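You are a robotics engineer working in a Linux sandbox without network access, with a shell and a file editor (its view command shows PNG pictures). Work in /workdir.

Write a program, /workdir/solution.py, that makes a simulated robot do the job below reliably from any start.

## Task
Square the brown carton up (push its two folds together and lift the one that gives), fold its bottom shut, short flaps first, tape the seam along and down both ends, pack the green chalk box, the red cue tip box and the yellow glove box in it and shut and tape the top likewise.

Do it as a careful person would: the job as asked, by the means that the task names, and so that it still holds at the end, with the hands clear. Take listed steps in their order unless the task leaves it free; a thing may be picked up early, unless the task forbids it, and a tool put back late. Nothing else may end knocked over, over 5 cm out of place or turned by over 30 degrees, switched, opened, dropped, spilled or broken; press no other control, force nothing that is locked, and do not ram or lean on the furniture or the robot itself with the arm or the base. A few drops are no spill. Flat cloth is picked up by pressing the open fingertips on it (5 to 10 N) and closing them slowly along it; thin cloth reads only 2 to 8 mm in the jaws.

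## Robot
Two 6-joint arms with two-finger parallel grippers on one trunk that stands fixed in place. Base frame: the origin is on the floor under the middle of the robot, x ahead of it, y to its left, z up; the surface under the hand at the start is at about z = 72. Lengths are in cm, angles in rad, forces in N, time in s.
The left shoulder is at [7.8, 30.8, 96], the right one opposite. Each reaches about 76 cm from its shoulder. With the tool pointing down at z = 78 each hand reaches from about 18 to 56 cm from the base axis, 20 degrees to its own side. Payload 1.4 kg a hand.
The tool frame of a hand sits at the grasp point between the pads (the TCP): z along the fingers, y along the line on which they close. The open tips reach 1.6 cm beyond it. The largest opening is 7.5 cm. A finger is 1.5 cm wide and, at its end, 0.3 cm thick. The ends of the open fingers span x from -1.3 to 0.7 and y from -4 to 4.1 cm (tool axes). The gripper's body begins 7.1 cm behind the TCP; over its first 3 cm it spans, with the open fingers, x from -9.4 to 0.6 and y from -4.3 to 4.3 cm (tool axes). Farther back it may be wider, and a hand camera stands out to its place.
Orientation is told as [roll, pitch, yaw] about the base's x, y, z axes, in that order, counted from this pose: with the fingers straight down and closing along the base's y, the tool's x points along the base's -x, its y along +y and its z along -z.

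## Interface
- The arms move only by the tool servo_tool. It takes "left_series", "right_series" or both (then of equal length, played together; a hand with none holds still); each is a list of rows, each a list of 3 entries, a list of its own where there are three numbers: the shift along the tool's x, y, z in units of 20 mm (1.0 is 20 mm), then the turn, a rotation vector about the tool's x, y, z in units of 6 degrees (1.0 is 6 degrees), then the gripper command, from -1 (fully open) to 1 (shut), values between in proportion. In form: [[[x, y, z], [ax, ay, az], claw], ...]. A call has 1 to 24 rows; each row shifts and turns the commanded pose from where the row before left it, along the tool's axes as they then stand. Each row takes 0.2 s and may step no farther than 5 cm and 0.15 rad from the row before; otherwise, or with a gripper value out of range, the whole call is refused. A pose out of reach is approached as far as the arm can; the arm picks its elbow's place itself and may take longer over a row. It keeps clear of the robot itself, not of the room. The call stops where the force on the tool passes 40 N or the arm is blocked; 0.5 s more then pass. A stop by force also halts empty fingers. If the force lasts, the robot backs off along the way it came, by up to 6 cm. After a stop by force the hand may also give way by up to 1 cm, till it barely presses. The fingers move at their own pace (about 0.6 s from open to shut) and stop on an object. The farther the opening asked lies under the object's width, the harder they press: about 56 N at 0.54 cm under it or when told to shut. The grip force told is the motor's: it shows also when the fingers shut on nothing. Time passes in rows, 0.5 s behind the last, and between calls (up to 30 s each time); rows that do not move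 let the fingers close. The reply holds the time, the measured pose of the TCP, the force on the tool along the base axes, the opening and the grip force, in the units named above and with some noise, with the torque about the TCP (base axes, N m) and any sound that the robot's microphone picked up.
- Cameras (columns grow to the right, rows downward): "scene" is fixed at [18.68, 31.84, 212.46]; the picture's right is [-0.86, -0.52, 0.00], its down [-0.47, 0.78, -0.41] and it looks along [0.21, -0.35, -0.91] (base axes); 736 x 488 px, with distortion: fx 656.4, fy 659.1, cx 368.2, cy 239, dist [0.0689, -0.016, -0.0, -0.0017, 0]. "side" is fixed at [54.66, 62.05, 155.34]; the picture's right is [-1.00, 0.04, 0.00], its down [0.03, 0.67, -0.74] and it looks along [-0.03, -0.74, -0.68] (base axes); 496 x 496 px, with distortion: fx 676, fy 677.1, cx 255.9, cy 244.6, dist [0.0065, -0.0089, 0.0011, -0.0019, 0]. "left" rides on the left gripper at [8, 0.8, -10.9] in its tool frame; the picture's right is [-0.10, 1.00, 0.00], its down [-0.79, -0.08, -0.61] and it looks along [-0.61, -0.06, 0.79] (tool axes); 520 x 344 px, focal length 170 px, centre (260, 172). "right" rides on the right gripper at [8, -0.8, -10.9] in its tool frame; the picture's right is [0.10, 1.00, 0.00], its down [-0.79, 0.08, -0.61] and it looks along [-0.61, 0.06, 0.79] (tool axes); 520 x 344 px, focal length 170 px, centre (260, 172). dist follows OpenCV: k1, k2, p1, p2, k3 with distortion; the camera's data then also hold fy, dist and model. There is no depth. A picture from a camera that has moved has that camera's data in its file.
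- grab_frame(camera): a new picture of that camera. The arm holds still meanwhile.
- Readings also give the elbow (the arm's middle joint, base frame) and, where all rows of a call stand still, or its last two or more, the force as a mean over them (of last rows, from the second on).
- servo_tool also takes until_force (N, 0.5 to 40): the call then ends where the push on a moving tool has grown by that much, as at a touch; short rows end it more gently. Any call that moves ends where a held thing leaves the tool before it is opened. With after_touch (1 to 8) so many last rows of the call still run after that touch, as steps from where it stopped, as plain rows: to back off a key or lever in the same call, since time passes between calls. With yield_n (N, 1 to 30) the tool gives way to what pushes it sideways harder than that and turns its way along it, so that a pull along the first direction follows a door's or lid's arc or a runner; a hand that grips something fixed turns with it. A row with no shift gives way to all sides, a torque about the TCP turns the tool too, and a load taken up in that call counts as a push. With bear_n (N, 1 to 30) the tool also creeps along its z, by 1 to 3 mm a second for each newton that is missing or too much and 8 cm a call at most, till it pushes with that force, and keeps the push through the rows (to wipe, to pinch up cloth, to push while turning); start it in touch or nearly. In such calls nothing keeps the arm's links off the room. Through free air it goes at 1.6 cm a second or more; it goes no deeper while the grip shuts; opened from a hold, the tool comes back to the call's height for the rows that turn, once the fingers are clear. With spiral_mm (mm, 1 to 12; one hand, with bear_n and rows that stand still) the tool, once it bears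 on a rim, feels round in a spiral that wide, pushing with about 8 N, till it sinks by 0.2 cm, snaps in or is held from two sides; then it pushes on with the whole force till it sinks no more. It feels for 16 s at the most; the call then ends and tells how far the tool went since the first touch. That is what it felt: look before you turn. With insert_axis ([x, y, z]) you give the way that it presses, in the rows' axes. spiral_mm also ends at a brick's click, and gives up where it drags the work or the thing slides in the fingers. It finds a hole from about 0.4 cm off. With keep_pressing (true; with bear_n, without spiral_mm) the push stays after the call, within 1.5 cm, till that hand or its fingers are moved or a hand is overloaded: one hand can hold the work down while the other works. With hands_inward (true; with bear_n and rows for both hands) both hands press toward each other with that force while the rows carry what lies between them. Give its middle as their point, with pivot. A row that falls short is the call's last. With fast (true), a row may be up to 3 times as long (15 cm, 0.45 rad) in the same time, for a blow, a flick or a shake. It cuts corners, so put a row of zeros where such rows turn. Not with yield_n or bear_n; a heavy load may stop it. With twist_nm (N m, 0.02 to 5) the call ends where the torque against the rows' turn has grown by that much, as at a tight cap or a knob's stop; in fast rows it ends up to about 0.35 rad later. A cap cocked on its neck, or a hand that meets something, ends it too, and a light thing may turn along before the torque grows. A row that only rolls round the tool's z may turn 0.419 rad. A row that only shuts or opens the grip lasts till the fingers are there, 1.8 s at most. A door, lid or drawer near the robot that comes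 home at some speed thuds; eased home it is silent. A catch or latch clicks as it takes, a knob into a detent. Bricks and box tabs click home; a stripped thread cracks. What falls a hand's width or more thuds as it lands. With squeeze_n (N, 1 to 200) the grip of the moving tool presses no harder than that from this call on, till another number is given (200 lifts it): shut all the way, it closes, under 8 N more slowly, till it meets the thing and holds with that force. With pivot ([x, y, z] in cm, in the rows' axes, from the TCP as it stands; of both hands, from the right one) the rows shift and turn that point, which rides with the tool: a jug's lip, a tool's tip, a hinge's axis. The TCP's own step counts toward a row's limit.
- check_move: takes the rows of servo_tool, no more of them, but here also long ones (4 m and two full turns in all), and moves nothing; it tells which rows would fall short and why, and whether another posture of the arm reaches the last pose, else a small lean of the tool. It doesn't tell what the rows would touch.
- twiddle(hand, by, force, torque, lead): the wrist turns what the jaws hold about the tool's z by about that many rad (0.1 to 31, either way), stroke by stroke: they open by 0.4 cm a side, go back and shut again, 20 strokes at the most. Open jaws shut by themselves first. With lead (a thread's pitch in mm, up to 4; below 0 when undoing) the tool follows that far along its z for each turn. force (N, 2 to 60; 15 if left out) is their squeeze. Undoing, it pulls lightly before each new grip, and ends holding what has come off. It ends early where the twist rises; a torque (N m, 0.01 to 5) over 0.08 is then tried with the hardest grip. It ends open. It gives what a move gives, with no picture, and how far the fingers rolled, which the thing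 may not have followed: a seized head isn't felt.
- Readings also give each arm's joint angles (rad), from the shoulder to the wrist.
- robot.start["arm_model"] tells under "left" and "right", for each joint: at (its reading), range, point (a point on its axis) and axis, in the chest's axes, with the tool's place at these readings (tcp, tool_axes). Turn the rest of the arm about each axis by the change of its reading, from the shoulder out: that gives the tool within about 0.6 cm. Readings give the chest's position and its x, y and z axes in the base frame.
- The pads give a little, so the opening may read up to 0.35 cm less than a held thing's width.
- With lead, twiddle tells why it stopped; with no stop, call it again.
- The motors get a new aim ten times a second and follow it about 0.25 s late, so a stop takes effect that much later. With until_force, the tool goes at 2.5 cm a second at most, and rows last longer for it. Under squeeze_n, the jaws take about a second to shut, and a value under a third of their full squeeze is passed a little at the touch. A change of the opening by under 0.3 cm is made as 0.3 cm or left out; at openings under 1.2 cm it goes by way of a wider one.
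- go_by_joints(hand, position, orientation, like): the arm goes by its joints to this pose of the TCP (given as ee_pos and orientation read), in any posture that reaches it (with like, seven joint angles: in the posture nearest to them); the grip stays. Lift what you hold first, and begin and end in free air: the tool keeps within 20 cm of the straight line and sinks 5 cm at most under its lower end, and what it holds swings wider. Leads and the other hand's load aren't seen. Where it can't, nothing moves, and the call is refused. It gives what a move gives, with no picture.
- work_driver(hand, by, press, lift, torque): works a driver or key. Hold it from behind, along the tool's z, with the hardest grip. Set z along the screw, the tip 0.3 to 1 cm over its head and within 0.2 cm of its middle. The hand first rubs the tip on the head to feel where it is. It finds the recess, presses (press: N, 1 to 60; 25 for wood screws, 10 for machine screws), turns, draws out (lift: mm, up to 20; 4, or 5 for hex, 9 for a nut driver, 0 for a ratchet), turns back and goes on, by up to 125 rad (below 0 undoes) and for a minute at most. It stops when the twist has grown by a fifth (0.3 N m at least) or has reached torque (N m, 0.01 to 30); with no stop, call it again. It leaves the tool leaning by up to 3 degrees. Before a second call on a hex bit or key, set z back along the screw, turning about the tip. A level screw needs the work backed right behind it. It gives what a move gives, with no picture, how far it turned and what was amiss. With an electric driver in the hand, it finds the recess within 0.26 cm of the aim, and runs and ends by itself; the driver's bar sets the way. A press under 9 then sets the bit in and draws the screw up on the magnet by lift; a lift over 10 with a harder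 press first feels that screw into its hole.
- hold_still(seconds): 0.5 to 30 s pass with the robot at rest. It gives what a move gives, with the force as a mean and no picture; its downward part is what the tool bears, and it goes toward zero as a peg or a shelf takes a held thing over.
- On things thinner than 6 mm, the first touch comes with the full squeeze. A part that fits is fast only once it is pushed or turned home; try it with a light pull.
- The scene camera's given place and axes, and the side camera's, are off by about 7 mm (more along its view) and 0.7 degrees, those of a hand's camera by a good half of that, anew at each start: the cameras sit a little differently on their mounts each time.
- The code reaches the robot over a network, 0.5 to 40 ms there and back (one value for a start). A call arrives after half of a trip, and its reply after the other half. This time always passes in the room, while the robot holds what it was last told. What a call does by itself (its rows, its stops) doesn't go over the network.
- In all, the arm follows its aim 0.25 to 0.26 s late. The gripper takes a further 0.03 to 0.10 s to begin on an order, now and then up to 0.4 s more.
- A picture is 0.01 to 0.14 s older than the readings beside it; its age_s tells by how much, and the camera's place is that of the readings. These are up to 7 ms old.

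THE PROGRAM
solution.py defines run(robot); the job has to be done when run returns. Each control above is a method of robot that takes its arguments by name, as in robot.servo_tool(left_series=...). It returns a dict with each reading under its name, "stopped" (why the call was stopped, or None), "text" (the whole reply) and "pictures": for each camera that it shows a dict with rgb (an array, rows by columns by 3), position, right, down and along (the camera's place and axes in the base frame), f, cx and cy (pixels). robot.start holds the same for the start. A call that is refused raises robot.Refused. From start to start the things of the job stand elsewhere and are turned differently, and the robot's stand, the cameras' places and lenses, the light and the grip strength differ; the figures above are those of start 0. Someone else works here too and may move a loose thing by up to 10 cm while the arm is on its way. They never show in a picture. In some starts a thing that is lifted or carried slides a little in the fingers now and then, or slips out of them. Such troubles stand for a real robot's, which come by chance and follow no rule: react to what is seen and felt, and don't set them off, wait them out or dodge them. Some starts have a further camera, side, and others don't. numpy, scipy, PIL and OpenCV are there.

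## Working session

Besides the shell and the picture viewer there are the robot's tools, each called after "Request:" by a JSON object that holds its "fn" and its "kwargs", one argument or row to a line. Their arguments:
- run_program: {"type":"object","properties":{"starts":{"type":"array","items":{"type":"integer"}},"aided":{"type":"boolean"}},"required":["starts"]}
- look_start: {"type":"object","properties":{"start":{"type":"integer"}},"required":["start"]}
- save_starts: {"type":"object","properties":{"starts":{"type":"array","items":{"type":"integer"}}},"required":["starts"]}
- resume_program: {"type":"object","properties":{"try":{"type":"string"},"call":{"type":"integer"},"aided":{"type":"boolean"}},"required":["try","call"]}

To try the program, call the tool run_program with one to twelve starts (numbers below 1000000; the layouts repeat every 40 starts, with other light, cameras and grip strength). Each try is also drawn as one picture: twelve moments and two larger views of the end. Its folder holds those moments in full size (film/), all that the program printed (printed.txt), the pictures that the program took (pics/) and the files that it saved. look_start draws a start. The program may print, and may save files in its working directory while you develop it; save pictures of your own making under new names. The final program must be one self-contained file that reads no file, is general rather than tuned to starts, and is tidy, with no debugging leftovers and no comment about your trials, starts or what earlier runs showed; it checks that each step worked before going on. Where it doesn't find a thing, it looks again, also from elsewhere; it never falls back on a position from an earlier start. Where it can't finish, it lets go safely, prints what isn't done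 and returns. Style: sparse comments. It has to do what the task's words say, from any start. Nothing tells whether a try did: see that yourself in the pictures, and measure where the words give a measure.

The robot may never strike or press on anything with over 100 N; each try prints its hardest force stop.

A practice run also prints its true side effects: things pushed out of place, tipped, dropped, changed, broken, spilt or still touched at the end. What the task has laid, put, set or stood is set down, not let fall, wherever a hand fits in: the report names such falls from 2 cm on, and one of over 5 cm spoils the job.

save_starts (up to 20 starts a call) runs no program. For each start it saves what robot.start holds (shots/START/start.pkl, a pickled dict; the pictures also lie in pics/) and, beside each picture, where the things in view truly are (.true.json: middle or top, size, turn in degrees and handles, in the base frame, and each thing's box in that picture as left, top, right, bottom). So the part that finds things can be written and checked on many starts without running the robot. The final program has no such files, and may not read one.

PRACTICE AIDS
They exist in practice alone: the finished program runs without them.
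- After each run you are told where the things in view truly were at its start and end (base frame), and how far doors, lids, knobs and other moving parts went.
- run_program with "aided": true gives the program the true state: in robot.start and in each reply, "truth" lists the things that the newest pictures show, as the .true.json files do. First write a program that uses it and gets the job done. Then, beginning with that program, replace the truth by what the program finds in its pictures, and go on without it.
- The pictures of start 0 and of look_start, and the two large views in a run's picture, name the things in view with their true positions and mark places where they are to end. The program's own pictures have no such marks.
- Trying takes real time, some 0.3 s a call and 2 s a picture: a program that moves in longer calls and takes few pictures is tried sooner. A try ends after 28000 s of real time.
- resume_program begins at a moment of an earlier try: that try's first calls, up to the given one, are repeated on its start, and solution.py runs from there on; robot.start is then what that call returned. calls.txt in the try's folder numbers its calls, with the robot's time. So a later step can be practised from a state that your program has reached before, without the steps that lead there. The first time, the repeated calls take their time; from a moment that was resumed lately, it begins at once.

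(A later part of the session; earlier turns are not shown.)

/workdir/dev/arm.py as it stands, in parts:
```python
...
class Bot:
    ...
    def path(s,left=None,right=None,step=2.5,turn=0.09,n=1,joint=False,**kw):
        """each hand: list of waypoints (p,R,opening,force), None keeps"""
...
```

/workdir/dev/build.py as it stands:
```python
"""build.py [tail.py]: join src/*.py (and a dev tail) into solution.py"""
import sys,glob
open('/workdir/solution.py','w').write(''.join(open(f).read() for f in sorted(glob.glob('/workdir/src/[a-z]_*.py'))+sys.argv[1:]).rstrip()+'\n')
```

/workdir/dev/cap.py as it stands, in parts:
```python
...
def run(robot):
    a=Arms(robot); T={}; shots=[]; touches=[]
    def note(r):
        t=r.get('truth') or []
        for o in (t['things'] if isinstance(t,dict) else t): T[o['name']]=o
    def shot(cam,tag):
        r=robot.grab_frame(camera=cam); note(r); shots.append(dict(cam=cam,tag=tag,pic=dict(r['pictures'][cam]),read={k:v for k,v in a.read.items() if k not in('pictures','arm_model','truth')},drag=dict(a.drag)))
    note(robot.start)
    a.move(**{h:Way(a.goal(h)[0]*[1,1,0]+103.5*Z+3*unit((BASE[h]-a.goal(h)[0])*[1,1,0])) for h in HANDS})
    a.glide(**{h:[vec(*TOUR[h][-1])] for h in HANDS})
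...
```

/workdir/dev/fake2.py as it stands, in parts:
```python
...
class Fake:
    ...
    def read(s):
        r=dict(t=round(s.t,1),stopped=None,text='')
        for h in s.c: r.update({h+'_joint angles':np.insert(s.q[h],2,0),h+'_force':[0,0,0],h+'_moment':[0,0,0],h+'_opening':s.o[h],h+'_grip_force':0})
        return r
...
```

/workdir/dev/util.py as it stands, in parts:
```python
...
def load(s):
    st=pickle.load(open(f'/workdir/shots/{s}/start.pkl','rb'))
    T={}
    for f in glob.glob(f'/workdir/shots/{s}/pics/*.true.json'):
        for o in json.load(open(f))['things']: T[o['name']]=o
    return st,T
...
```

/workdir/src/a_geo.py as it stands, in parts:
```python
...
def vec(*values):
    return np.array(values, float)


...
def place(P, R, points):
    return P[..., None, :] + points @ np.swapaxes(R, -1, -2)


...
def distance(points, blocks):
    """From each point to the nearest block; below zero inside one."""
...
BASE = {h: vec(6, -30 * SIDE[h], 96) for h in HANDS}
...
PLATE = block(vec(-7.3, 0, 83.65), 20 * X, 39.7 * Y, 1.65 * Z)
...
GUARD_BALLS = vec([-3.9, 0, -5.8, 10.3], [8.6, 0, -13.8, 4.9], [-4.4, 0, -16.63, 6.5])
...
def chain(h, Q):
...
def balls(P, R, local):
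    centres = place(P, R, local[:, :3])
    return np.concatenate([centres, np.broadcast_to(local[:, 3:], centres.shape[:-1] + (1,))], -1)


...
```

View /workdir/runs/070_start14/film.png

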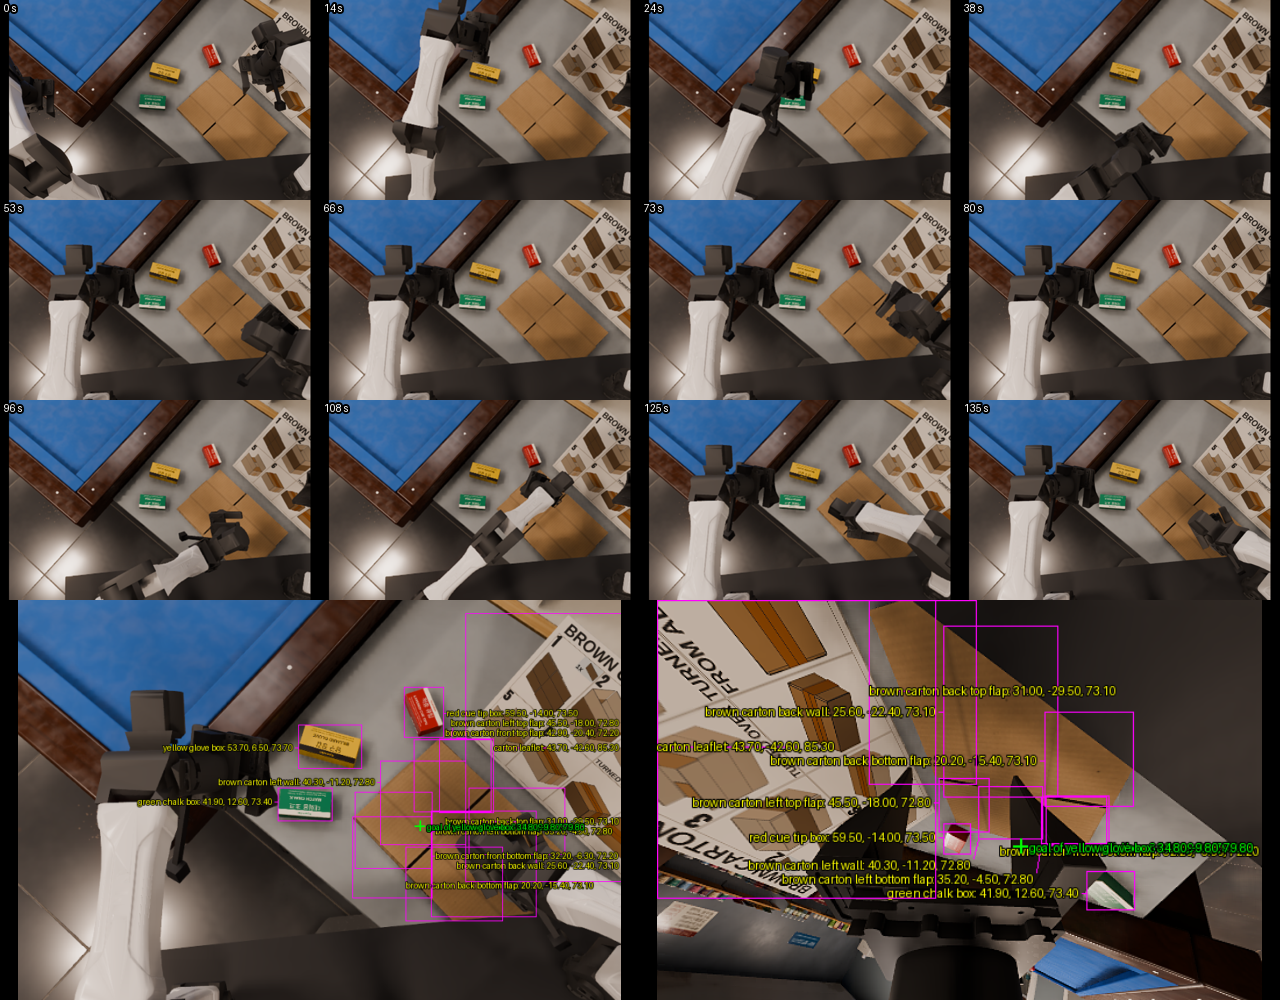

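```bash
cd /workdir; cat dev/steps.py
```

```text
from plan import *
S={'left':1,'right':-1}
def rect(b):
    m,u,v=standing(b); u=u*np.sign(u[1]+.3*-u[0]); return m,u,np.cross(u,Z)
def shorts(b,m,u,v,top,hold=10):
    C=cone(leans=(15,25,35,45),rolls=16); rad=lambda a:np.interp(a,[0,90,140],[6.3,5.3,6])
    An=(0,45,90,135); cl=[carton(m,u,v,top,(a,a)) for a in An]
    best=pair(*[rate(h,[flaptip(m,g*u,10.9,top-.4,a,rad(a),1.2) for a in An],C,cl,skip=0) for h,g in S.items()]); print('shorts',best[2:])
    RR=dict(left=best[0],right=best[1])
    def arc(h,a,F=0,gap=.2):
        g=S[h]; R=RR[h]; nn=g*u*np.cos(a*D)+Z*np.sin(a*D)
        return [tip(flaptip(m,g*u,10.9,top-.4,a,rad(a),gap),R,-nn),R,0,-F*nn]
    for h in ('right','left'): p=arc(h,0,gap=4); travel(b,h,p[0],p[1],carton(m,u,v,top),0)
    b.go(**{h:arc(h,0,gap=1) for h in S})
    for A_ in ((0,10,20,30),(45,60,75,90),(105,120,135)):
        b.path(**{h:[arc(h,a,F=min(a/10,3.5)) for a in A_] for h in S},step=.6); b.snap(f'at{A_[-1]}')
        if abs(b.truth['brown carton back wall']['now']-90)>22: return False
    b.show(); b.last.update(b.r.hold_still(seconds=hold))
    b.path(**{h:[arc(h,a) for a in range(120,59,-15)]+[arc(h,60,gap=4)] for h in S},step=1); b.snap('rest'); return True
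def longs(b,m,u,v,top,hold=10):
    C=cone(leans=(15,25,35,45,55),rolls=16); rad=lambda a:np.interp(a,[0,90],[6.3,5])
    An=(0,45,90); cl=[carton(m,u,v,top,(85,85),(a,a)) for a in An]
    best=max((pair(*[rate(h,[flaptip(m,k*g*v,7.4,top,a,rad(a),1.2) for a in An],C,cl,skip=0) for h,g in S.items()])+(k,) for k in (1,-1)),key=lambda x:x[2]); print('longs',best[2:])
    RR=dict(left=best[0],right=best[1]); k=best[4]
    def arc(h,a,F=0,gap=.2):
        d=k*S[h]*v; R=RR[h]; nn=d*np.cos(a*D)+Z*np.sin(a*D)
        return [tip(flaptip(m,d,7.4,top,a,rad(a),gap),R,-nn),R,0,-F*nn]
    cloud=carton(m,u,v,top,(80,80))
    for h in S: p,R=b.goal(h); b.go(**{h:[p-4*R[:,2]+3*Z]})
    for h in ('right','left'): p=arc(h,0,gap=4); travel(b,h,p[0],p[1],cloud,0)
    b.go(**{h:arc(h,0,gap=1) for h in S})
    for A_ in ((0,10,20,30),(45,60),(75,90)):
        b.path(**{h:[arc(h,a,F=min(a/7,7)) for a in A_] for h in S},step=.6); b.snap(f'at{A_[-1]}')
    b.show(); b.last.update(b.r.hold_still(seconds=hold)); b.snap('held')
    b.path(**{h:[arc(h,a) for a in range(80,19,-15)]+[arc(h,20,gap=3)] for h in S},step=1); b.snap('rest'); return True
def tube(M,e,t,n):
    """open carton: long axis e, tube axis t"""
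    return np.vstack([sheet(M+g*11*e,12.55*t,7.5*n,1.5) for g in(1,-1)]+[sheet(M+g*7.5*n,12.55*t,11*e,1.5) for g in(1,-1)])
def still(b,c,tol=1):
    d=np.linalg.norm((A(b.truth['brown carton']['centre'])-c)[:2]); assert d<tol,d
OTHER={'left':'right','right':'left'}
def pinches(d): return A([frame(-Z*np.cos(l*D)+np.cross(d,Z)*np.sin(l*D),y=g*d) for l in range(-60,61,10) for g in (1,-1)])
def fold(b,h,m,d,out,z,amax,cloud,pinch,peak,hold=6,stay=False):
    """cloud(a): the carton with this flap at angle a"""
    o=OTHER[h]; C=cone(leans=(0,10,20,30,40,50),rolls=16); rad=lambda a:np.interp(a,[0,90,140],[6,5,5.5])
    An=(0,0,45,90,amax); cl=[cloud(a) for a in An]
    me=rate(h,[flaptip(m,d,out,z,a,rad(a),g) for a,g in zip(An,(3.5,1.2,1.2,1.2,1.2))],C,cl)
    at=m-d*(out if pinch else out+.3)+Z*(z+3.7 if pinch else z-1.5)
    you=rate(o,[at]*5,pinches(d),cl,w=4,back=A([8,0,0,0,0])) if pinch else rate(o,[at-4*d]+[at-d]*4,cone(leans=(15,30,45,60,75)),cl)
    R,Ro,sc,info=pair(me,you); print('fold',h,'%.1f'%sc,*info,R[:,2],Ro[:,2])
    def arc(a,F=0,gap=.2):
        nn=d*np.cos(a*D)+Z*np.sin(a*D); return [tip(flaptip(m,d,out,z,a,rad(a),gap),R,-nn),R,0,-F*nn]
    p=tip(at,Ro,None if pinch else d); pre=p-8*Ro[:,2] if pinch else p-4*d
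    for k,w,op in [(o,[pre,Ro],4 if pinch else 0),(h,arc(0,gap=3.5)[:2],0)][::1 if apart(body(o,pre,Ro)[2],body(h,*b.goal(h))[2])>3 else -1]:
        travel(b,k,*w,cloud(0),op)
    b.go(**{o:[p,Ro],h:arc(0,gap=1.5)},step=1.2)
    if pinch: b.go(**{o:[None,None,0]},n=6,squeeze_n=30)
    b.snap('set'); p0=b.pose(o)[0]; m0=m
    for a in (0,10,20,30,45,60,75,90,105,120,135):
        if a>amax: break
        F=peak*np.interp(a,[0,15,60,90],[0,1,.8,.7])
        b.go(**{h:arc(a,F),o:[None,None,None,d*F*max(np.cos(a*D),0)*(a<50)]},step=.6)
        s=(b.pose(o)[0]-p0)@d; m=m0+d*min(s,0 if not pinch else 9)
        if a in (10,20,30,60,90,135): b.snap(f'{a} s={s:.1f} e={np.round(b.pose(h)[0]-b.goal(h)[0],1)} F={b.last[h+"_force"]}')
    b.last.update(b.r.hold_still(seconds=hold))
    if stay: b.go(**{o:[pre,None,None,0*Z]}); return
    back=max(amax-70,15); b.path(**{h:[arc(a) for a in range(amax-15,back-1,-15)]+[arc(back,gap=3)]},step=1)
    if pinch: b.go(**{o:[None,None,4]},n=4,squeeze_n=200)
    b.go(**{o:[pre]}); b.snap('rest')

def straddles(v):
    out=[]
    for psi in range(-40,41,10):
        y=rz(psi*D)@v
        out+=[frame(-Z*np.cos(l*D)+np.cross(y,Z)*np.sin(l*D),y=g*y) for l in range(-50,51,10) for g in (1,-1)]
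    return A(out)
def holdshut(b,m,u,v,top,at,F=14):
    """left hand takes the +v flap down and lands its other finger on the -v flap"""
    An=(25,45,90); C=straddles(v); pt=lambda a,g: flaptip(m+at*u,v,7.4,top,a,5.4,g)-2*v
    Cs,sc,B,info=rate('left',[pt(a,g) for a,g in zip(An,(4,1.2,1.2))],C,[carton(m,u,v,top,(90,90),(a,90)) for a in An],w=4.5,keep=200)
    d=apart(B,body('right',*b.goal('right'))[2]).min(1); i=np.argmax(np.minimum(sc,d)+.1*info[:,0]+Cs[:,2,2]*-.3); R=Cs[i]; print('hold',sc[i],d[i],info[i],R[:,2],R[:,1])
    w=3.6/abs(R[:,1]@v)
    def arc(a,F=0,g=.2): nn=v*np.cos(a*D)+Z*np.sin(a*D); return [tip(pt(a,g),R,-Z),R,w,-F*nn]
    travel(b,'left',*arc(25,g=4)[:2],carton(m,u,v,top,(80,80),(35,90)),w)
    b.path(left=[arc(a,F=np.interp(a,[35,90],[0,6])) for a in (25,40,55,70,80,90)],step=.7); b.snap('down')
    b.go(left=arc(90,F)); p,Rr=b.goal('right'); b.go(right=[p+Z,None,None,0*Z]); b.go(right=[p+3*Z-4*Rr[:,2]]); b.snap('held'); b.show()

def score(h,P,R,clouds,ws,keep=60):
    """P: candidates x stages x 3"""
    R=np.broadcast_to(R if R.ndim==4 else R[:,None],P.shape+(3,))
    m,pl,B=body(h,P,R); s=np.minimum(m*10,pl).min(1); i=np.argsort(-s)[:600]; i=i[s[i]>min(0,s.max()-1)]
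    g=np.min([gap(P[i,k],R[i,k],c,w) for k,(c,w) in enumerate(zip(clouds,ws))],0)
    t=np.minimum(np.minimum(s[i],3*g),3); j=np.argsort(-t)[:keep]
    return i[j],t[j],B[i[j]],np.c_[m.min(1)[i],pl.min(1)[i],g][j]
def endpose(m,d,z,R,off,a=None,w=6.,gap=.2,out=11.1):
    """inner finger pushes the flap at angle a; a=None: pinch"""
    y=R[...,1]*np.sign(R[...,1]@d)[...,None]; side=np.cross(d,Z)*A(off)[...,None]; T=R@[-.1,0,1.6]
    if a is None: return m+d*(out+.2)+Z*(z+4.5)+side-T
    if a<=90: return flaptip(m,d,out,z,a,np.interp(a,[0,90],[6,4.6]),gap+.4)+side+y*(w/2+.3*np.cos(a*D))-T
    return m+d*(out+.4+gap)+Z*(z-3.5)+side-y*w/2+Z*y[...,2:]*w-T
def shortflaps(b,m,u,top,first='left',hold=6):
    z=top-.4; v=np.cross(u,Z); best={}; C={}
    for h,g in S.items():
        d=g*u; s=np.cross(d,Z)
        K=[(rm(-s*l*D)@rm(d*t*D)@frame(-Z,y=k*d),o,l+12*abs(o),rm(d*t*D)@frame(-Z,y=k*d)) for t in range(-40,41,5) for l in (0,8,16) for k in (1,-1) for o in (-3,-2,-1,0,1,2,3)]
        R,off,cost,Rp=C[h]=[A(x) for x in zip(*K)]
        P=np.stack([endpose(m,d,z,Rp,0*off)-5*Rp[:,:,2],endpose(m,d,z,R,off,0,gap=2),endpose(m,d,z,R,off,45,gap=1),endpose(m,d,z,R,off,90,gap=.5),endpose(m,d,z,R,off,150,2.6)],1)
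        longs=np.vstack([flap(m,k*v,u,11,7.4,top,0) for k in (1,-1)])
        i,t,B,info=score(h,P,np.stack([Rp if h!=first else R]+[R]*4,1),[longs]*5,[4,6,6,6,6],keep=400); t=t-.02*cost[i]; j=np.argsort(-t)[:60]; best[h]=(i[j],t[j],B[j],info[j])
    L,Rr=best['left'],best['right']
    dd=np.min([apart(L[2][:,None,i],Rr[2][None,:,j]) for i,j in ((3,0),(4,0),(4,3),(4,4),(0,3),(0,4),(3,4))],0)
    s=np.minimum(dd,3)+L[1][:,None]+Rr[1][None]; i,j=np.unravel_index(s.argmax(),s.shape)
    pick={'left':L[0][i],'right':Rr[0][j]}; RR={h:C[h][0][pick[h]] for h in S}; off={h:C[h][1][pick[h]] for h in S}
    print('shorts',L[3][i],Rr[3][j],'apart %.1f'%dd[i,j],off,*[RR[h][:,2] for h in S])
    def at(h,a=None,w=6.,gap=.2,F=0,up=0):
        d=S[h]*u; nn=0*Z if a is None else d*np.cos(a*D)+Z*np.sin(a*D)
        R=C[h][3][pick[h]] if a is None else RR[h]
        return [endpose(m,d,z,R,0 if a is None else off[h],a,w,gap)+up*Z,R,w,-F*nn]
    def push(h):
        o=OTHER[h]; b.go(**{h:at(h,0,gap=1)},step=1.2)
        for As in ((0,10,20,30),(45,60,75,90)):
            F=lambda a:5*np.interp(a,[0,15,60,90],[0,1,.8,.7])
            b.path(**{h:[at(h,a,F=F(a)) for a in As],o:[[None,None,None,S[h]*u*F(a)*np.cos(a*D)] for a in As]},step=.6); b.snap(f'{As[-1]}')
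            assert abs(b.truth['brown carton back wall']['now']-90)<12
        b.go(**{h:at(h,125,5.6,gap=.7,F=2)},step=.6); b.go(**{h:at(h,150,2.6,gap=0)},n=6); b.snap('clamp'); b.show(hands=[h])
    h,o=first,OTHER[first]; cloud=carton(m,u,v,top); p=at(o,w=4)
    travel(b,o,p[0]-5*p[1][:,2],p[1],cloud,4); travel(b,h,*at(h,0,gap=3)[:2],cloud,6)
    b.go(**{o:p},step=1.2); b.go(**{o:[None,None,0]},n=6,squeeze_n=30); b.snap('set')
    push(h)
    b.go(**{o:[None,None,4]},n=4,squeeze_n=200); b.go(**{o:[p[0]-5*p[1][:,2]]}); q=at(o,0,gap=3); b.go(**{o:[q[0]-3*q[1][:,2],q[1],6]}); b.go(**{o:q})
    push(o); b.last.update(b.r.hold_still(seconds=hold))
    b.go(**{k:at(k,125,5.6,gap=.7) for k in S},n=4); b.path(**{k:[at(k,90),at(k,90,up=4)] for k in S},step=1); b.snap('rest')

HOLD=(A([-5.3,-1.7,-0.9]),np.diag([1.,-1,-1]))
GUN=A([[14.15,-5.05,0,3.5],[3,.9,0,6.3],[9,-2,0,4],[-14,-1.7,0,2.5],[-9,-1.7,0,2.5]]); GUNT=np.c_[(GUN[:,:3]-HOLD[0])@HOLD[1],GUN[:,3]]
def guncloud(at,u,al):
    G=gunframe(u,al); a=np.linspace(0,2*np.pi,24)[:,None]
    P=np.vstack([c+r*(np.cos(a)*[1,0,0]+np.sin(a)*[0,1,0])+[0,0,z] for c,r in ((A([3,.9,0]),5.4),(A([14.15,-4.2,0]),2.2),(A([10,-3,0]),3)) for z in (-3,0,3)]+[sheet(A([-9,-1.7,0]),A([6.5,0,0]),A([0,1.,0]))])
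    return at+(P-ROLLER)@G.T
def closed(m,u,v,top,a=90): return carton(m,u,v,top,(90,90),(a,a))
def fetch(b,cloud):
    g,G=gunpose(b); roll=g+G@[3,.9,0]; roll[2]=77.4
    def at(p,yaw): R=rz(yaw*D)@DOWN; return [tip(A(p,float),R),R]
    travel(b,'right',*at(roll+4*Z,75),cloud,6.)
    b.go(right=at(roll+.3*Z,75),step=.6); b.go(right=at(roll,75)+[None,-8*Z],step=.5)
    b.go(right=at(roll+A([5,-18,0]),30),step=1)
    b.go(right=[b.pose('right')[0]+4*Z,b.pose('right')[1],None,0*Z]); b.snap(cams=('scene','right')); gunsay(b)
    g,G=gunpose(b); b.hold=HOLD; p=g+G@HOLD[0]; R=G@HOLD[1]
    b.goq(right=[p+9*Z,R,4.5]); b.go(right=[p+1.0*Z],step=1.5); b.go(right=[p],step=.5)
    b.go(right=[None,None,0],n=6); b.load['right']=(4.6,A([6.5,-1.4,0]))
    b.go(right=[p+6*Z],step=1); b.go(right=[p+[6,0,22]]); b.snap(cams=('scene',)); guninhand(b)
def leftspot(b,at,C,cloud,guns,u,w):
    cl=np.vstack([cloud]+[guncloud(p,u,al) for p,al in guns]); RB=A([body('right',*gunhand(HOLD,p,u,al))[2] for p,al in guns])
    C=C[body('left',at-4.5*Z-C@[-.1,0,1.6],C)[1]>1.5]
    Cs,sc,B,info=rate('left',[at+1.2*Z,at+5*Z],C,[cl,cl],w=w,keep=400)
    d=apart(B[:,:,None],RB).min((1,2)); GS=np.vstack([place(*gunhand(HOLD,p,u,al),GUNT[:,:3]) for p,al in guns]); e=(np.linalg.norm(B[:,:,9:,None]-GS,axis=-1)-RAD[9:,None]-np.tile(GUN[:,3],len(guns))).min((1,2,3)); d=np.minimum(d,e+2); i=np.argmax(np.minimum(sc,d-3)+.05*d+.1*info[:,0]-.3*Cs[:,2,2]); print('spot %.1f apart %.1f'%(sc[i],d[i]),info[i],Cs[i][:,2],Cs[i][:,1]); return Cs[i]
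def look(b,h,at,along,cloud,dist=20,name='look'):
    C=cone(unit(along),leans=(0,10,20,30),rolls=16); P=at-C@(A([8,0,-10.9])+dist*A([-.15,0,.99]))
    m,pl,B=body(h,P,C); o=OTHER[h]; s=np.minimum(np.minimum(m*10,pl),np.minimum(apart(B,body(o,*b.goal(o))[2])-2,gap(P,C,cloud)-1))
    i=np.argmax(np.minimum(s,2)+5*C[:,:,2]@unit(along)); print('look %.1f'%s[i],C[i][:,2]); travel(b,h,P[i],C[i],cloud); b.snap(name,(h,))
def tent(b):
    o=b.truth['carton leaflet']; e=rz(o['yaw']*D)@[1,0,0]; t=np.cross(Z,e); c=A(o['centre'])
    return sheet(c-4.82*t,21*e,13.25*Z+4.82*t,2)
def boxpose(b,n): o=b.truth[n]; return A(o['centre']),rz(o['yaw']*D)@[1,0,0],o['size']
def slide(b,h,p0,p1,cloud,w=0,F=9):
    C=cone(leans=(0,15,30,40,50,60),rolls=16); Rs=np.repeat(C[:,None],3,1); P=A([p0+4*Z,p0,p1])-Rs@[-.1,0,1.6]
    m,pl,B=body(h,P,Rs); pl=np.minimum(pl,(cKDTree(cloud).query(B)[0]-RAD).min(-1)); s=np.minimum(np.minimum(m*10,pl),np.minimum((B[...,2:,2]-RAD[2:]-72).min(-1),2)).min(1)-C[:,2,2]; i=s.argmax(); R=C[i]
    P=[tip(p,R,-Z) for p in (p0+4*Z,p0,p1)]; print('slide',s[i],R[:,2],R[:,0]); travel(b,h,P[0],R,cloud,w)
    b.go(**{h:[P[1]+.7*Z]},step=1.2); b.go(**{h:[P[1],None,None,-F*Z]},step=.4); d=unit(p1-p0); b.go(**{h:[None,None,None,-F*Z+.7*F*d]}); b.go(**{h:[P[2]]},step=1); b.show(hands=[h]); b.go(**{h:[P[2]+.5*Z,None,None,0*Z]}); b.go(**{h:[P[2]+5*Z]})
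def pack(b,h,name,m,u,v,spot,cross,cloud):
    c,a,size=boxpose(b,name); up=size[2]/2-.2; best=None
    for k in (1,-1):
      for g in (1,-1):
        for l in (0,10,20,30):
            Rg=frame(-Z,x=k*a); off=2.9 if cross else 0; Pg=c+up*Z+off*k*a
            Rp=frame(-Z,x=g*v) if cross else frame(-Z+.17*np.sign(spot[0])*v,x=g*u)
            Pp=m+spot[0]*v+Z*(spot[1]+size[2]/2+up+(.5 if cross else .9))+(3.3*g*v if cross else 0)
            d=unit((m-[6,30*S[h],0])*[1,1,0]); Rh=rm(np.cross(d,Z)*l*D)@Rp
            Ph=Pp-Rp[:,2]*(95-Pp[2]); Pm=Pp-Rp[:,2]*(84.5-Pp[2])
            mg,pl,B=body(h,A([Pg,Pg+6*Z,Ph,Pm,Pp]),A([Rg,Rg,Rh,Rp,Rp])); s=min(mg.min()*10,pl.min(),2)-.01*l
            if best is None or s>best[0]: best=(s,Pg,Rg,Ph,Rh,Pm,Pp,Rp,mg)
    s,Pg,Rg,Ph,Rh,Pm,Pp,Rp,mg=best; print('pack',s,mg)
    travel(b,h,Pg+6*Z,Rg,cloud,7.5); b.go(**{h:[Pg]},step=1.2); b.go(**{h:[None,None,0]},n=7,squeeze_n=15); w=b.last[h+'_opening']; b.go(**{h:[Pg+6*Z]}); b.show(hands=[h])
    travel(b,h,Ph,Rh,cloud,extra=A([[x-(2.9 if cross else 0),0,1.5,3.] for x in (-3.5,0,3.5)])); b.go(**{h:[Pm,Rp]},step=1.2); b.go(**{h:[Pp]},step=.8); b.show(hands=[h]); b.snap('in',('side',h))
    b.go(**{h:[None,None,w+.9]},n=4,squeeze_n=200); b.go(**{h:[Pm]},step=1.5); b.go(**{h:[Ph,Rh]}); b.snap('out',(h,)); o=b.truth[name]; print(name,np.round([(A(o['centre'])-m)@k for k in (u,v,Z)],1),o['yaw'],o['tilt'])
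def shift(b,m,u,m1,u1,top,cloud):
    dy=np.arctan2(np.cross(u,u1)[2],u@u1); v=np.cross(u,Z); best=None; ks=np.linspace(0,1,5)
    for h in S:
        for d,out in ((u,11.1),(-u,11.1),(v,7.5),(-v,7.5)):
            for R in pinches(d):
                p=d*out+Z*(top+4.3)-R@[-.1,0,1.6]; Rs=A([R]+[rz(dy*k)@R for k in ks]+[rz(dy)@R]); P=A([m+(m1-m)*k+rz(dy*k)@p for k in (0,*ks,1)]); P[[0,-1]]-=5*Rs[[0,-1],:,2]
                mg,pl,B=body(h,P,Rs); s=min(mg.min()*10,pl.min(),3*gap(P[1],R,carton(m,u,v,top)[::2],4,0)+9,3)+R[2,2]*-1
                if best is None or s>best[0]: best=(s,h,P,Rs)
    s,h,P,Rs=best; print('shift',h,s,Rs[0][:,2]); travel(b,h,P[0],Rs[0],cloud,4.5); b.go(**{h:[P[1]]},step=1.2); b.go(**{h:[None,None,0]},n=6,squeeze_n=25)
    b.path(**{h:[[p,R] for p,R in zip(P[2:-1],Rs[2:-1])]},step=1,turn=.06); b.go(**{h:[None,None,4.5]},n=4,squeeze_n=200); b.go(**{h:[P[-1]]}); b.snap('shifted'); return h
```

```bash
cd /workdir; cat > dev/logw.py <<'EOF'

import pickle,time
np.set_printoptions(precision=2,suppress=True,linewidth=170)
class Logged:
    def __init__(s,r): s.r=r; s.start=r.start; s.Refused=r.Refused; s.n=0; s.f=open('log.pkl','wb'); s.T={}; s.see(r.start); s.after=None
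    def see(s,r):
        t=r.get('truth') or []
        for o in (t['things'] if isinstance(t,dict) else t): s.T[o['name']]=dict(o,call=s.n)
    def __getattr__(s,name):
        def call(**k):
            r=getattr(s.r,name)(**k); s.n+=1; s.see(r)
            pickle.dump((s.n,name,k,dict(r)),s.f); s.f.flush()
            odd=[(key,v) for key,v in r.items() if 'out of reach' in key or key in('stopped','heard') and v]
            if odd: print('   [%d] t=%s'%(s.n,r.get('t')),odd)
            return r
        return call
EOF
sed -e 's/a=Arms(robot); T={}/robot=Logged(robot); a=Arms(robot); T={}/' dev/cap.py > /tmp/cap2.py; python3 dev/build.py dev/logw.py /tmp/cap2.py
```

```text
(no output)
```

Request:
{"fn": "run_program", "kwargs": {
  "starts": [14],
  "aided": true
}}

```text
start 14: the program crashed; ended at 135 s after 82 calls; force stops 0; side effects: none; picture: runs/071_start14/film.png
truly, at the start (base frame, cm): brown carton middle [37.5, -13.4, 72.2], turned -143.0 degrees; green chalk box middle [41.9, 12.6, 73.4], turned 80.0 degrees; brown carton inside top [34.8, -9.8, 79.8], turned -143.0 degrees; red cue tip box middle [59.5, -14.0, 73.5], turned -167.0 degrees; yellow glove box middle [53.7, 6.5, 73.7], turned 69.0 degrees; brown carton front top flap middle [42.9, -20.4, 72.2], turned to 0.0 degrees (shut 90.0, open 0.0); brown carton left top flap middle [45.5, -18.0, 72.8], turned to 0.0 degrees (shut 90.0, open 0.0); brown carton back top flap middle [31.0, -29.5, 73.1], turned to 0.0 degrees (shut 90.0, open 0.0); brown carton left wall middle [40.3, -11.2, 72.8], turned to 2.0 degrees (shut 90.0, open 0.0); brown carton back wall middle [25.6, -22.4, 73.1], turned to 178.0 degrees (shut 90.0, open 0.0); carton leaflet middle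 [43.7, -42.6, 85.3], turned -143.0 degrees; brown carton front bottom flap middle [32.2, -6.3, 72.2], turned to 0.0 degrees (shut 90.0, open 0.0); brown carton left bottom flap middle [35.2, -4.5, 72.8], turned to 0.0 degrees (shut 90.0, open 0.0); brown carton back bottom flap middle [20.2, -15.4, 73.1], turned to 0.0 degrees (shut 90.0, open 0.0); red tape gun middle [5.7, -36.5, 74.9], turned -60.0 degrees
truly, at the end (base frame, cm): brown carton middle [37.5, -13.4, 72.2], turned -143.0 degrees; green chalk box middle [41.9, 12.6, 73.4], turned 80.0 degrees; brown carton inside top [34.8, -9.8, 79.8], turned -143.0 degrees; red cue tip box middle [59.5, -14.0, 73.5], turned -167.0 degrees; yellow glove box middle [53.7, 6.5, 73.7], turned 69.0 degrees; brown carton back wall middle [25.6, -22.4, 73.1], turned to 178.0 degrees (shut 90.0, open 0.0); brown carton back bottom flap middle [20.2, -15.4, 73.1], turned to 0.0 degrees (shut 90.0, open 0.0); brown carton back top flap middle [31.0, -29.5, 73.1], turned to 0.0 degrees (shut 90.0, open 0.0); brown carton front bottom flap middle [32.2, -6.3, 72.2], turned to 0.0 degrees (shut 90.0, open 0.0); brown carton front top flap middle [42.9, -20.4, 72.2], turned to 0.0 degrees (shut 90.0, open 0.0); brown carton left wall middle [40.3, -11.2, 72.8], turned to 2.0 degrees (shut 90.0, open 0.0); brown carton left bottom flap middle [35.2, -4.5, 72.8], turned to 0.0 degrees (shut 90.0, open 0.0); red tape gun middle [5.7, -36.5, 74.9], turned -60.0 degrees; brown carton left top flap middle [45.5, -18.0, 72.8], turned to 0.0 degrees (shut 90.0, open 0.0); carton leaflet middle [43.7, -42.6, 85.3], turned -143.0 degrees
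truly, parts that move: brown carton front top flap turns from 90 (shut) to 0 (open) degrees: 0 at the start, 0 to 0 on the way, 0 at the end; brown carton left top flap turns from 90 (shut) to 0 (open) degrees: 0 at the start, 0 to 0 on the way, 0 at the end; brown carton back top flap turns from 90 (shut) to 0 (open) degrees: 0 at the start, 0 to 0 on the way, 0 at the end; brown carton left wall turns from 90 (shut) to 0 (open) degrees: 2 at the start, 2 to 2 on the way, 2 at the end; brown carton back wall turns from 90 (shut) to 0 (open) degrees: 178 at the start, 178 to 178 on the way, 178 at the end; brown carton front bottom flap turns from 90 (shut) to 0 (open) degrees: 0 at the start, 0 to 0 on the way, 0 at the end; brown carton left bottom flap turns from 90 (shut) to 0 (open) degrees: 0 at the start, 0 to 0 on the way, 0 at the end; brown carton back bottom flap turns from 90 (shut) to 0 (open) degrees: 0 at the start, 0 to 0 on the way, 0 at the end
   [78] t=133.3 [('right hand out of reach, approached as far as the arm can', "row 1 (row 1: the arm would meet the robot's body; short by 0.0 cm and 0.105 rad)")]
   [79] t=134.0 [('right hand out of reach, approached as far as the arm can', "row 1 (row 1: the arm would meet the robot's body; short by 0.2 cm and 0.122 rad)")]
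   [81] t=134.8 [('right hand out of reach, approached as far as the arm can', "row 1 (row 1: the arm would meet the robot's body; short by 1.6 cm and 0.14 rad)")]
Traceback (most recent call last):
  File "solution.py", line 526, in run
    a.travel(h,vec(*TOUR[h][-1]),B,7.5)
    ~~~~~~~~^^^^^^^^^^^^^^^^^^^^^^^^^^^
  File "solution.py", line 467, in travel
    self.glide(**{h: route})
    ~~~~~~~~~~^^^^^^^^^^^^^^
  File "solution.py", line 410, in glide
    self.play({h: [(self.aim[h], self.opening[h], np.zeros(6))]})
    ~~~~~~~~~^^^^^^^^^^^^^^^^^^^^^^^^^^^^^^^^^^^^^^^^^^^^^^^^^^^^
  File "solution.py", line 351, in play
    reply = self.robot.servo_tool(**rows, **options)
  File "solution.py", line 480, in call
    r=getattr(s.r,name)(**k); s.n+=1; s.see(r)
Refused: row 1 steps farther than a row can; nothing moved
```

```bash
cd /workdir; cat > dev/rlog.py <<'EOF'
import pickle,runpy,numpy as np,glob
np.set_printoptions(precision=2,suppress=True,linewidth=170)
def rlog(run):
    f=open(f'/workdir/runs/{run}/log.pkl','rb'); L=[]
    while True:
        try: L.append(pickle.load(f))
        except EOFError: return L
def src():
    G={}; exec(''.join(open(f).read() for f in sorted(glob.glob('/workdir/src/[a-z]_*.py'))),G); return G
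EOF
python3 - <<'EOF'
import sys; sys.path.insert(0,'dev')
from rlog import *
G=src(); L=rlog('071_start14')
for n,name,k,r in L[72:]:
    if name!='servo_tool': continue
    q=np.delete(r['right_joint angles'],2); c=G['chain']('right',q)
    print(n,len(k.get('right_series',[])),q,c.P,r['right_ee_pos'],'guard %.1f'%G['guard'](c),'bend',c.bend,'cuff',c.cuff,'elbow',c.elbow)
    print('   ',np.array(k['right_series'][0][0]),np.array(k['right_series'][0][1]), (G['distance'](G['links'](c)[:,:3],[G['PLATE']])-G['links'](c)[:,3]))
print(L[77][3]['text'])
EOF
```

```text
73 24 [ 0.83  0.44  2.06  0.82  1.96 -0.49] [ 28.79 -17.11  82.89] [28.8, -17.11, 82.9] guard 5.8 bend [ 27.99  -5.8  103.83] cuff [27.09 -6.8  96.55] elbow [ 14.91 -20.2  119.89]
    [ 0.07 -0.16 -0.03] [ 0.2  -0.24 -1.2 ] [29.16 29.72 26.64 24.94 22.95 18.53 18.76 17.51 15.03 23.35 17.01]
74 10 [ 1.01  0.54  1.96  0.93  2.2  -1.24] [ 32.17 -12.83  85.33] [32.12, -12.87, 85.3] guard 4.9 bend [ 24.49  -0.3  102.58] cuff [23.38 -2.08 95.48] elbow [ 14.22 -16.8  118.66]
    [-0.1  -0.22 -0.13] [ 0.24  0.18 -1.01] [27.89 28.3  24.86 22.76 20.34 15.42 14.46 12.48 11.62 22.49 16.48]
76 21 [ 0.75 -0.19  2.57  0.58  2.07  0.29] [ 24.   -22.58  85.37] [24.0, -22.58, 85.34] guard 3.3 bend [ 19.35 -17.51 108.36] cuff [ 20.32 -16.6  101.08] elbow [  3.82 -32.04 121.92]
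    [0.21 0.29 0.03] [ 0.09 -0.19  0.76] [31.12 31.91 28.59 26.34 23.75 18.49 18.78 17.2  14.32 24.77 17.89]
78 17 [ 0.75 -0.19  2.57  0.58  2.07  0.3 ] [ 24.   -22.47  85.32] [24.0, -22.47, 85.31] guard 3.3 bend [ 19.37 -17.54 108.36] cuff [ 20.37 -16.62 101.08] elbow [  3.82 -32.04 121.92]
    [-0.01  0.03  0.02] [-0.44 -0.01 -1.02] [31.12 31.91 28.59 26.34 23.76 18.5  18.81 17.25 14.34 24.77 17.89]
79 12 [ 0.75 -0.19  2.57  0.58  2.07  0.3 ] [ 24.   -22.47  85.32] [24.0, -22.47, 85.31] guard 3.3 bend [ 19.37 -17.54 108.36] cuff [ 20.37 -16.62 101.08] elbow [  3.82 -32.04 121.92]
    [-0.01  0.09  0.03] [-0.57 -0.02 -1.08] [31.12 31.91 28.59 26.34 23.76 18.5  18.81 17.25 14.34 24.77 17.89]
81 16 [ 0.75 -0.19  2.57  0.58  2.07  0.3 ] [ 24.   -22.47  85.32] [23.99, -22.48, 85.3] guard 3.3 bend [ 19.37 -17.54 108.36] cuff [ 20.37 -16.62 101.08] elbow [  3.82 -32.04 121.92]
    [ 0.41 -0.4  -0.48] [-0.26  0.08  1.27] [31.12 31.91 28.59 26.34 23.76 18.5  18.81 17.25 14.34 24.77 17.89]
t: 133.3
left_ee_pos: [36.16, 20.39, 104.32]
left_orientation: [-0.504, -0.454, -0.227]
left_force: [3.9, -0.7, 1.9]
left_moment: [0.08, -0.08, 0.11]
left_opening: 7.51
left_grip_force: 0.1
left_joint angles: [0.042, 0.007, 0.0, 1.649, 1.134, 0.993, -0.199]
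left_elbow: [8.2, 29.9, 122.4]
right_ee_pos: [24.0, -22.47, 85.31]
right_orientation: [-0.426, -0.32, 0.473]
right_force: [1.9, 5.7, 1.2]
right_moment: [-0.13, 0.01, 0.04]
right_opening: 7.51
right_grip_force: 0.1
right_joint angles: [0.75, -0.19, 0.0, 2.569, 0.578, 2.066, 0.3]
right_elbow: [3.82, -32.01, 121.89]
right hand out of reach, approached as far as the arm can: row 1 (row 1: the arm would meet the robot's body; short by 0.0 cm and 0.105 rad)
right joints allow a turn about the tool's z of: [1.92, 0.0]
chest position: [-0.0, 0.0, 96.0]
chest axes: [[1.0, 0.0, 0.0], [0.0, 1.0, 0.0], [0.0, 0.0, 1.0]]
```

```bash
cd /workdir; python3 - <<'EOF'
import sys; sys.path.insert(0,'dev')
from rlog import *
G=src(); globals().update(G)
q=vec(.75,-.19,2.57,.58,2.07,.3)
for dq in (0,.1,-.1,.5):
    c=chain('right',q+[0,0,0,0,0,dq]); B=balls(c.P,c.R,GUARD_BALLS); print(dq,B, 'to base axis',norm(B[:,:2]-BASE['right'][:2],axis=1), distance(B[:,:3],[PLATE])-B[:,3])
    print(place(c.P,c.R,vec([8,-.8,-10.9])),c.R[:,2],c.R[:,0])
EOF
cat dev/keepfit.py | head -40; cat dev/guardfit.py | head -30; ls runs/008*
```

```text
0 [[ 24.71 -19.48  91.55  10.3 ]
 [ 10.6  -22.96  94.56   4.9 ]
 [ 20.34 -16.64 101.06   6.5 ]] to base axis [21.46  8.41 19.6 ] [ 3.24  4.36 11.01]
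[[ 12.63 -24.09  92.56]] [ 0.44 -0.24 -0.86] [-0.85 -0.43 -0.31]
0.1 [[ 24.7  -19.44  91.53  10.3 ]
 [ 10.27 -21.8   94.07   4.9 ]
 [ 20.34 -16.64 101.06   6.5 ]] to base axis [21.47  9.24 19.6 ] [ 3.22  3.87 11.01]
[[ 12.24 -23.02  92.06]] [ 0.44 -0.24 -0.86] [-0.87 -0.34 -0.35]
-0.1 [[ 24.73 -19.52  91.57  10.3 ]
 [ 11.04 -24.06  95.09   4.9 ]
 [ 20.34 -16.64 101.06   6.5 ]] to base axis [21.46  7.79 19.6 ] [ 3.26  4.89 11.01]
[[ 13.12 -25.1   93.09]] [ 0.44 -0.24 -0.86] [-0.81 -0.52 -0.27]
0.5 [[ 24.69 -19.25  91.47  10.3 ]
 [ 10.08 -16.86  92.58   4.9 ]
 [ 20.34 -16.64 101.06   6.5 ]] to base axis [21.56 13.76 19.6 ] [ 3.18  2.38 11.01]
[[ 11.78 -18.36  90.52]] [ 0.44 -0.24 -0.86] [-0.89  0.04 -0.46]
import sys; sys.path.insert(0,'/workdir/dev')
from util import *
from kin import *
from scipy.optimize import minimize
np.set_printoptions(precision=1,suppress=True,linewidth=170)
o=pickle.load(open('runs/008_start2/chk.pkl','rb'))
Q=A([q for q,t in o]); bad=A(['no clear' in t or 'another' in t for q,t in o])
L=[fk('right',q,True) for q in Q]; p,R,sh,el,wr,W=[A([l[i] for l in L]) for i in range(6)]
def box(P,x):
    d=np.stack([P[:,0]-x[0],-P[:,1]-x[1],np.maximum(P[:,2]-x[2],x[3]-P[:,2])],1)
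    return np.linalg.norm(np.maximum(d,0),axis=1)+np.minimum(d.max(1),0)
def cl(x):
    S=x[7:].reshape(-1,4); P=[p+R@s[:3] for s in S]
    return np.stack([box(Pi,x)-s[3] for Pi,s in zip(P,S)]+[box(W,x)-x[4],box(wr,x)-x[5],box(wr*.7+el*.3,x)-x[6]],1)
def loss(x):
    c=-0.3*np.log(np.exp(-cl(x).clip(-30,30)/0.3).sum(1)); return np.logaddexp(0,np.where(bad,c,-c)/0.3).mean()
for n in (2,3,5):
  rs=[]
  for _ in range(3):
    x0=np.r_[13,40,88,82,4,4,4,A([[-4,0,-6,7],[8,0,-11,3],[0,0,0,3],[-4,4,-6,5],[-4,-4,-6,5]])[:n].ravel()]
    rs.append(minimize(loss,x0+np.random.randn(len(x0)),method='BFGS',options=dict(maxiter=150)))
  r=min(rs,key=lambda r:r.fun); x=r.x; c=cl(x); print(x[:7],x[7:].reshape(-1,4).tolist().__repr__()[:0],x[7:].reshape(-1,4),r.fun,((c.min(1)<0)!=bad).mean(),np.bincount(c.argmin(1)[bad]))
import sys; sys.path.insert(0,'/workdir/dev')
from steps import *
from scipy.optimize import minimize
out=pickle.load(open('runs/055_start2/chk.pkl','rb'))[400:]
o9,q9=pickle.load(open('runs/009_start2/chk.pkl','rb')); out+=[('free',q9,q,t) for q,t in o9]
S_=[(o[1],o[2],'other arm' in o[3]) for o in out if 'in reach' in o[3] or ('no clear' in o[3] and 'other arm' in o[3])]
QL,QR,Y=[A(x) for x in zip(*S_)]; print(len(Y),Y.sum())
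def links(h,Q):
    g=SG[h]; q=Q.T; P,R,el,wr,W=fks(h,Q); B=spin(2,g*q[0]); f=q[1]+q[2]-np.pi/2; M=B@spin(1,f+q[3])
    return np.stack([el,el,wr,W,P],1),np.stack([B@spin(1,q[1]),B@spin(1,f),M,M@spin(2,-g*(q[4]-np.pi/2)),R],1)
init=[(0,0,0,-k,4) for k in (0,8,16)]+[(1,24.5*k,0,6*min(1,k*3),4) for k in (.1,.25,.4,.55,.7,.85,1)]+[(2,0,0,0,5),(2,4,0,3,4),(2,7.4,0,4,4),(2,7.4,0,0,4),(3,0,0,0,4),(3,3,0,0,4)]+[(4,*t) for t in TP]+[(4,-4.4,0,-15,3.5),(4,0,3,0,1),(4,0,-3,0,1)]
L=A([i[0] for i in init]); x0=A([i[1:] for i in init],float); F={'l':links('left',QL),'r':links('right',QR)}
F={h:(o[:,L],R[:,L]) for h,(o,R) in F.items()}; hand=(L==4); MM=np.stack([hand[:,None]&hand,~hand[:,None]&~hand],0)
def f(x,idx,grad=True):
    c=x[:-2].reshape(-1,4); P={h:o[idx]+(R[idx]@c[:,:3,None])[...,0] for h,(o,R) in F.items()}
    V=P['l'][:,:,None]-P['r'][:,None]; n=np.sqrt((V**2).sum(-1)); d=n-c[:,3,None]-c[:,3]-x[-2]*MM[0]-x[-1]*MM[1]
    m=d.min((1,2))
    if not grad: return m
    w=np.exp(-(d-m[:,None,None])/.3); s=w.sum((1,2)); m=m-.3*np.log(s); w/=s[:,None,None]; sg=np.where(Y[idx],1,-1)/.5
    w*=(sg/(1+np.exp(-m*sg)))[:,None,None]; U=V*(w/n)[...,None]
    g=np.einsum('nkij,nki->kj',F['l'][1][idx],U.sum(2))-np.einsum('nkij,nki->kj',F['r'][1][idx],U.sum(1))
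    r=x-X0; return np.logaddexp(0,m*sg).sum()+.15*r@r,np.r_[np.c_[g,-w.sum((0,1))-w.sum((0,2))].ravel(),-(w*MM[0]).sum(),-(w*MM[1]).sum()]+.3*r
X0=np.r_[x0.ravel(),0,0]; I=np.random.default_rng(0).permutation(len(Y)); tr,te=I[400:],I[:400]
x=minimize(f,X0,args=(tr,),jac=True,method='L-BFGS-B',options=dict(maxiter=120)).x
for idx in (tr,te):
    d=f(x,idx,False); y=Y[idx]; print('miss',(y&(d>0)).sum(),'false',(~y&(d<0)).sum(),'of',y.sum(),'worst',np.sort(d[y])[-6:],np.sort(d[~y])[:4])
print(np.c_[L,x[:-2].reshape(-1,4)].round(1),x[-2:])
calls.txt
chk.pkl
film
film.png
pics
printed.txt
solution.py
```

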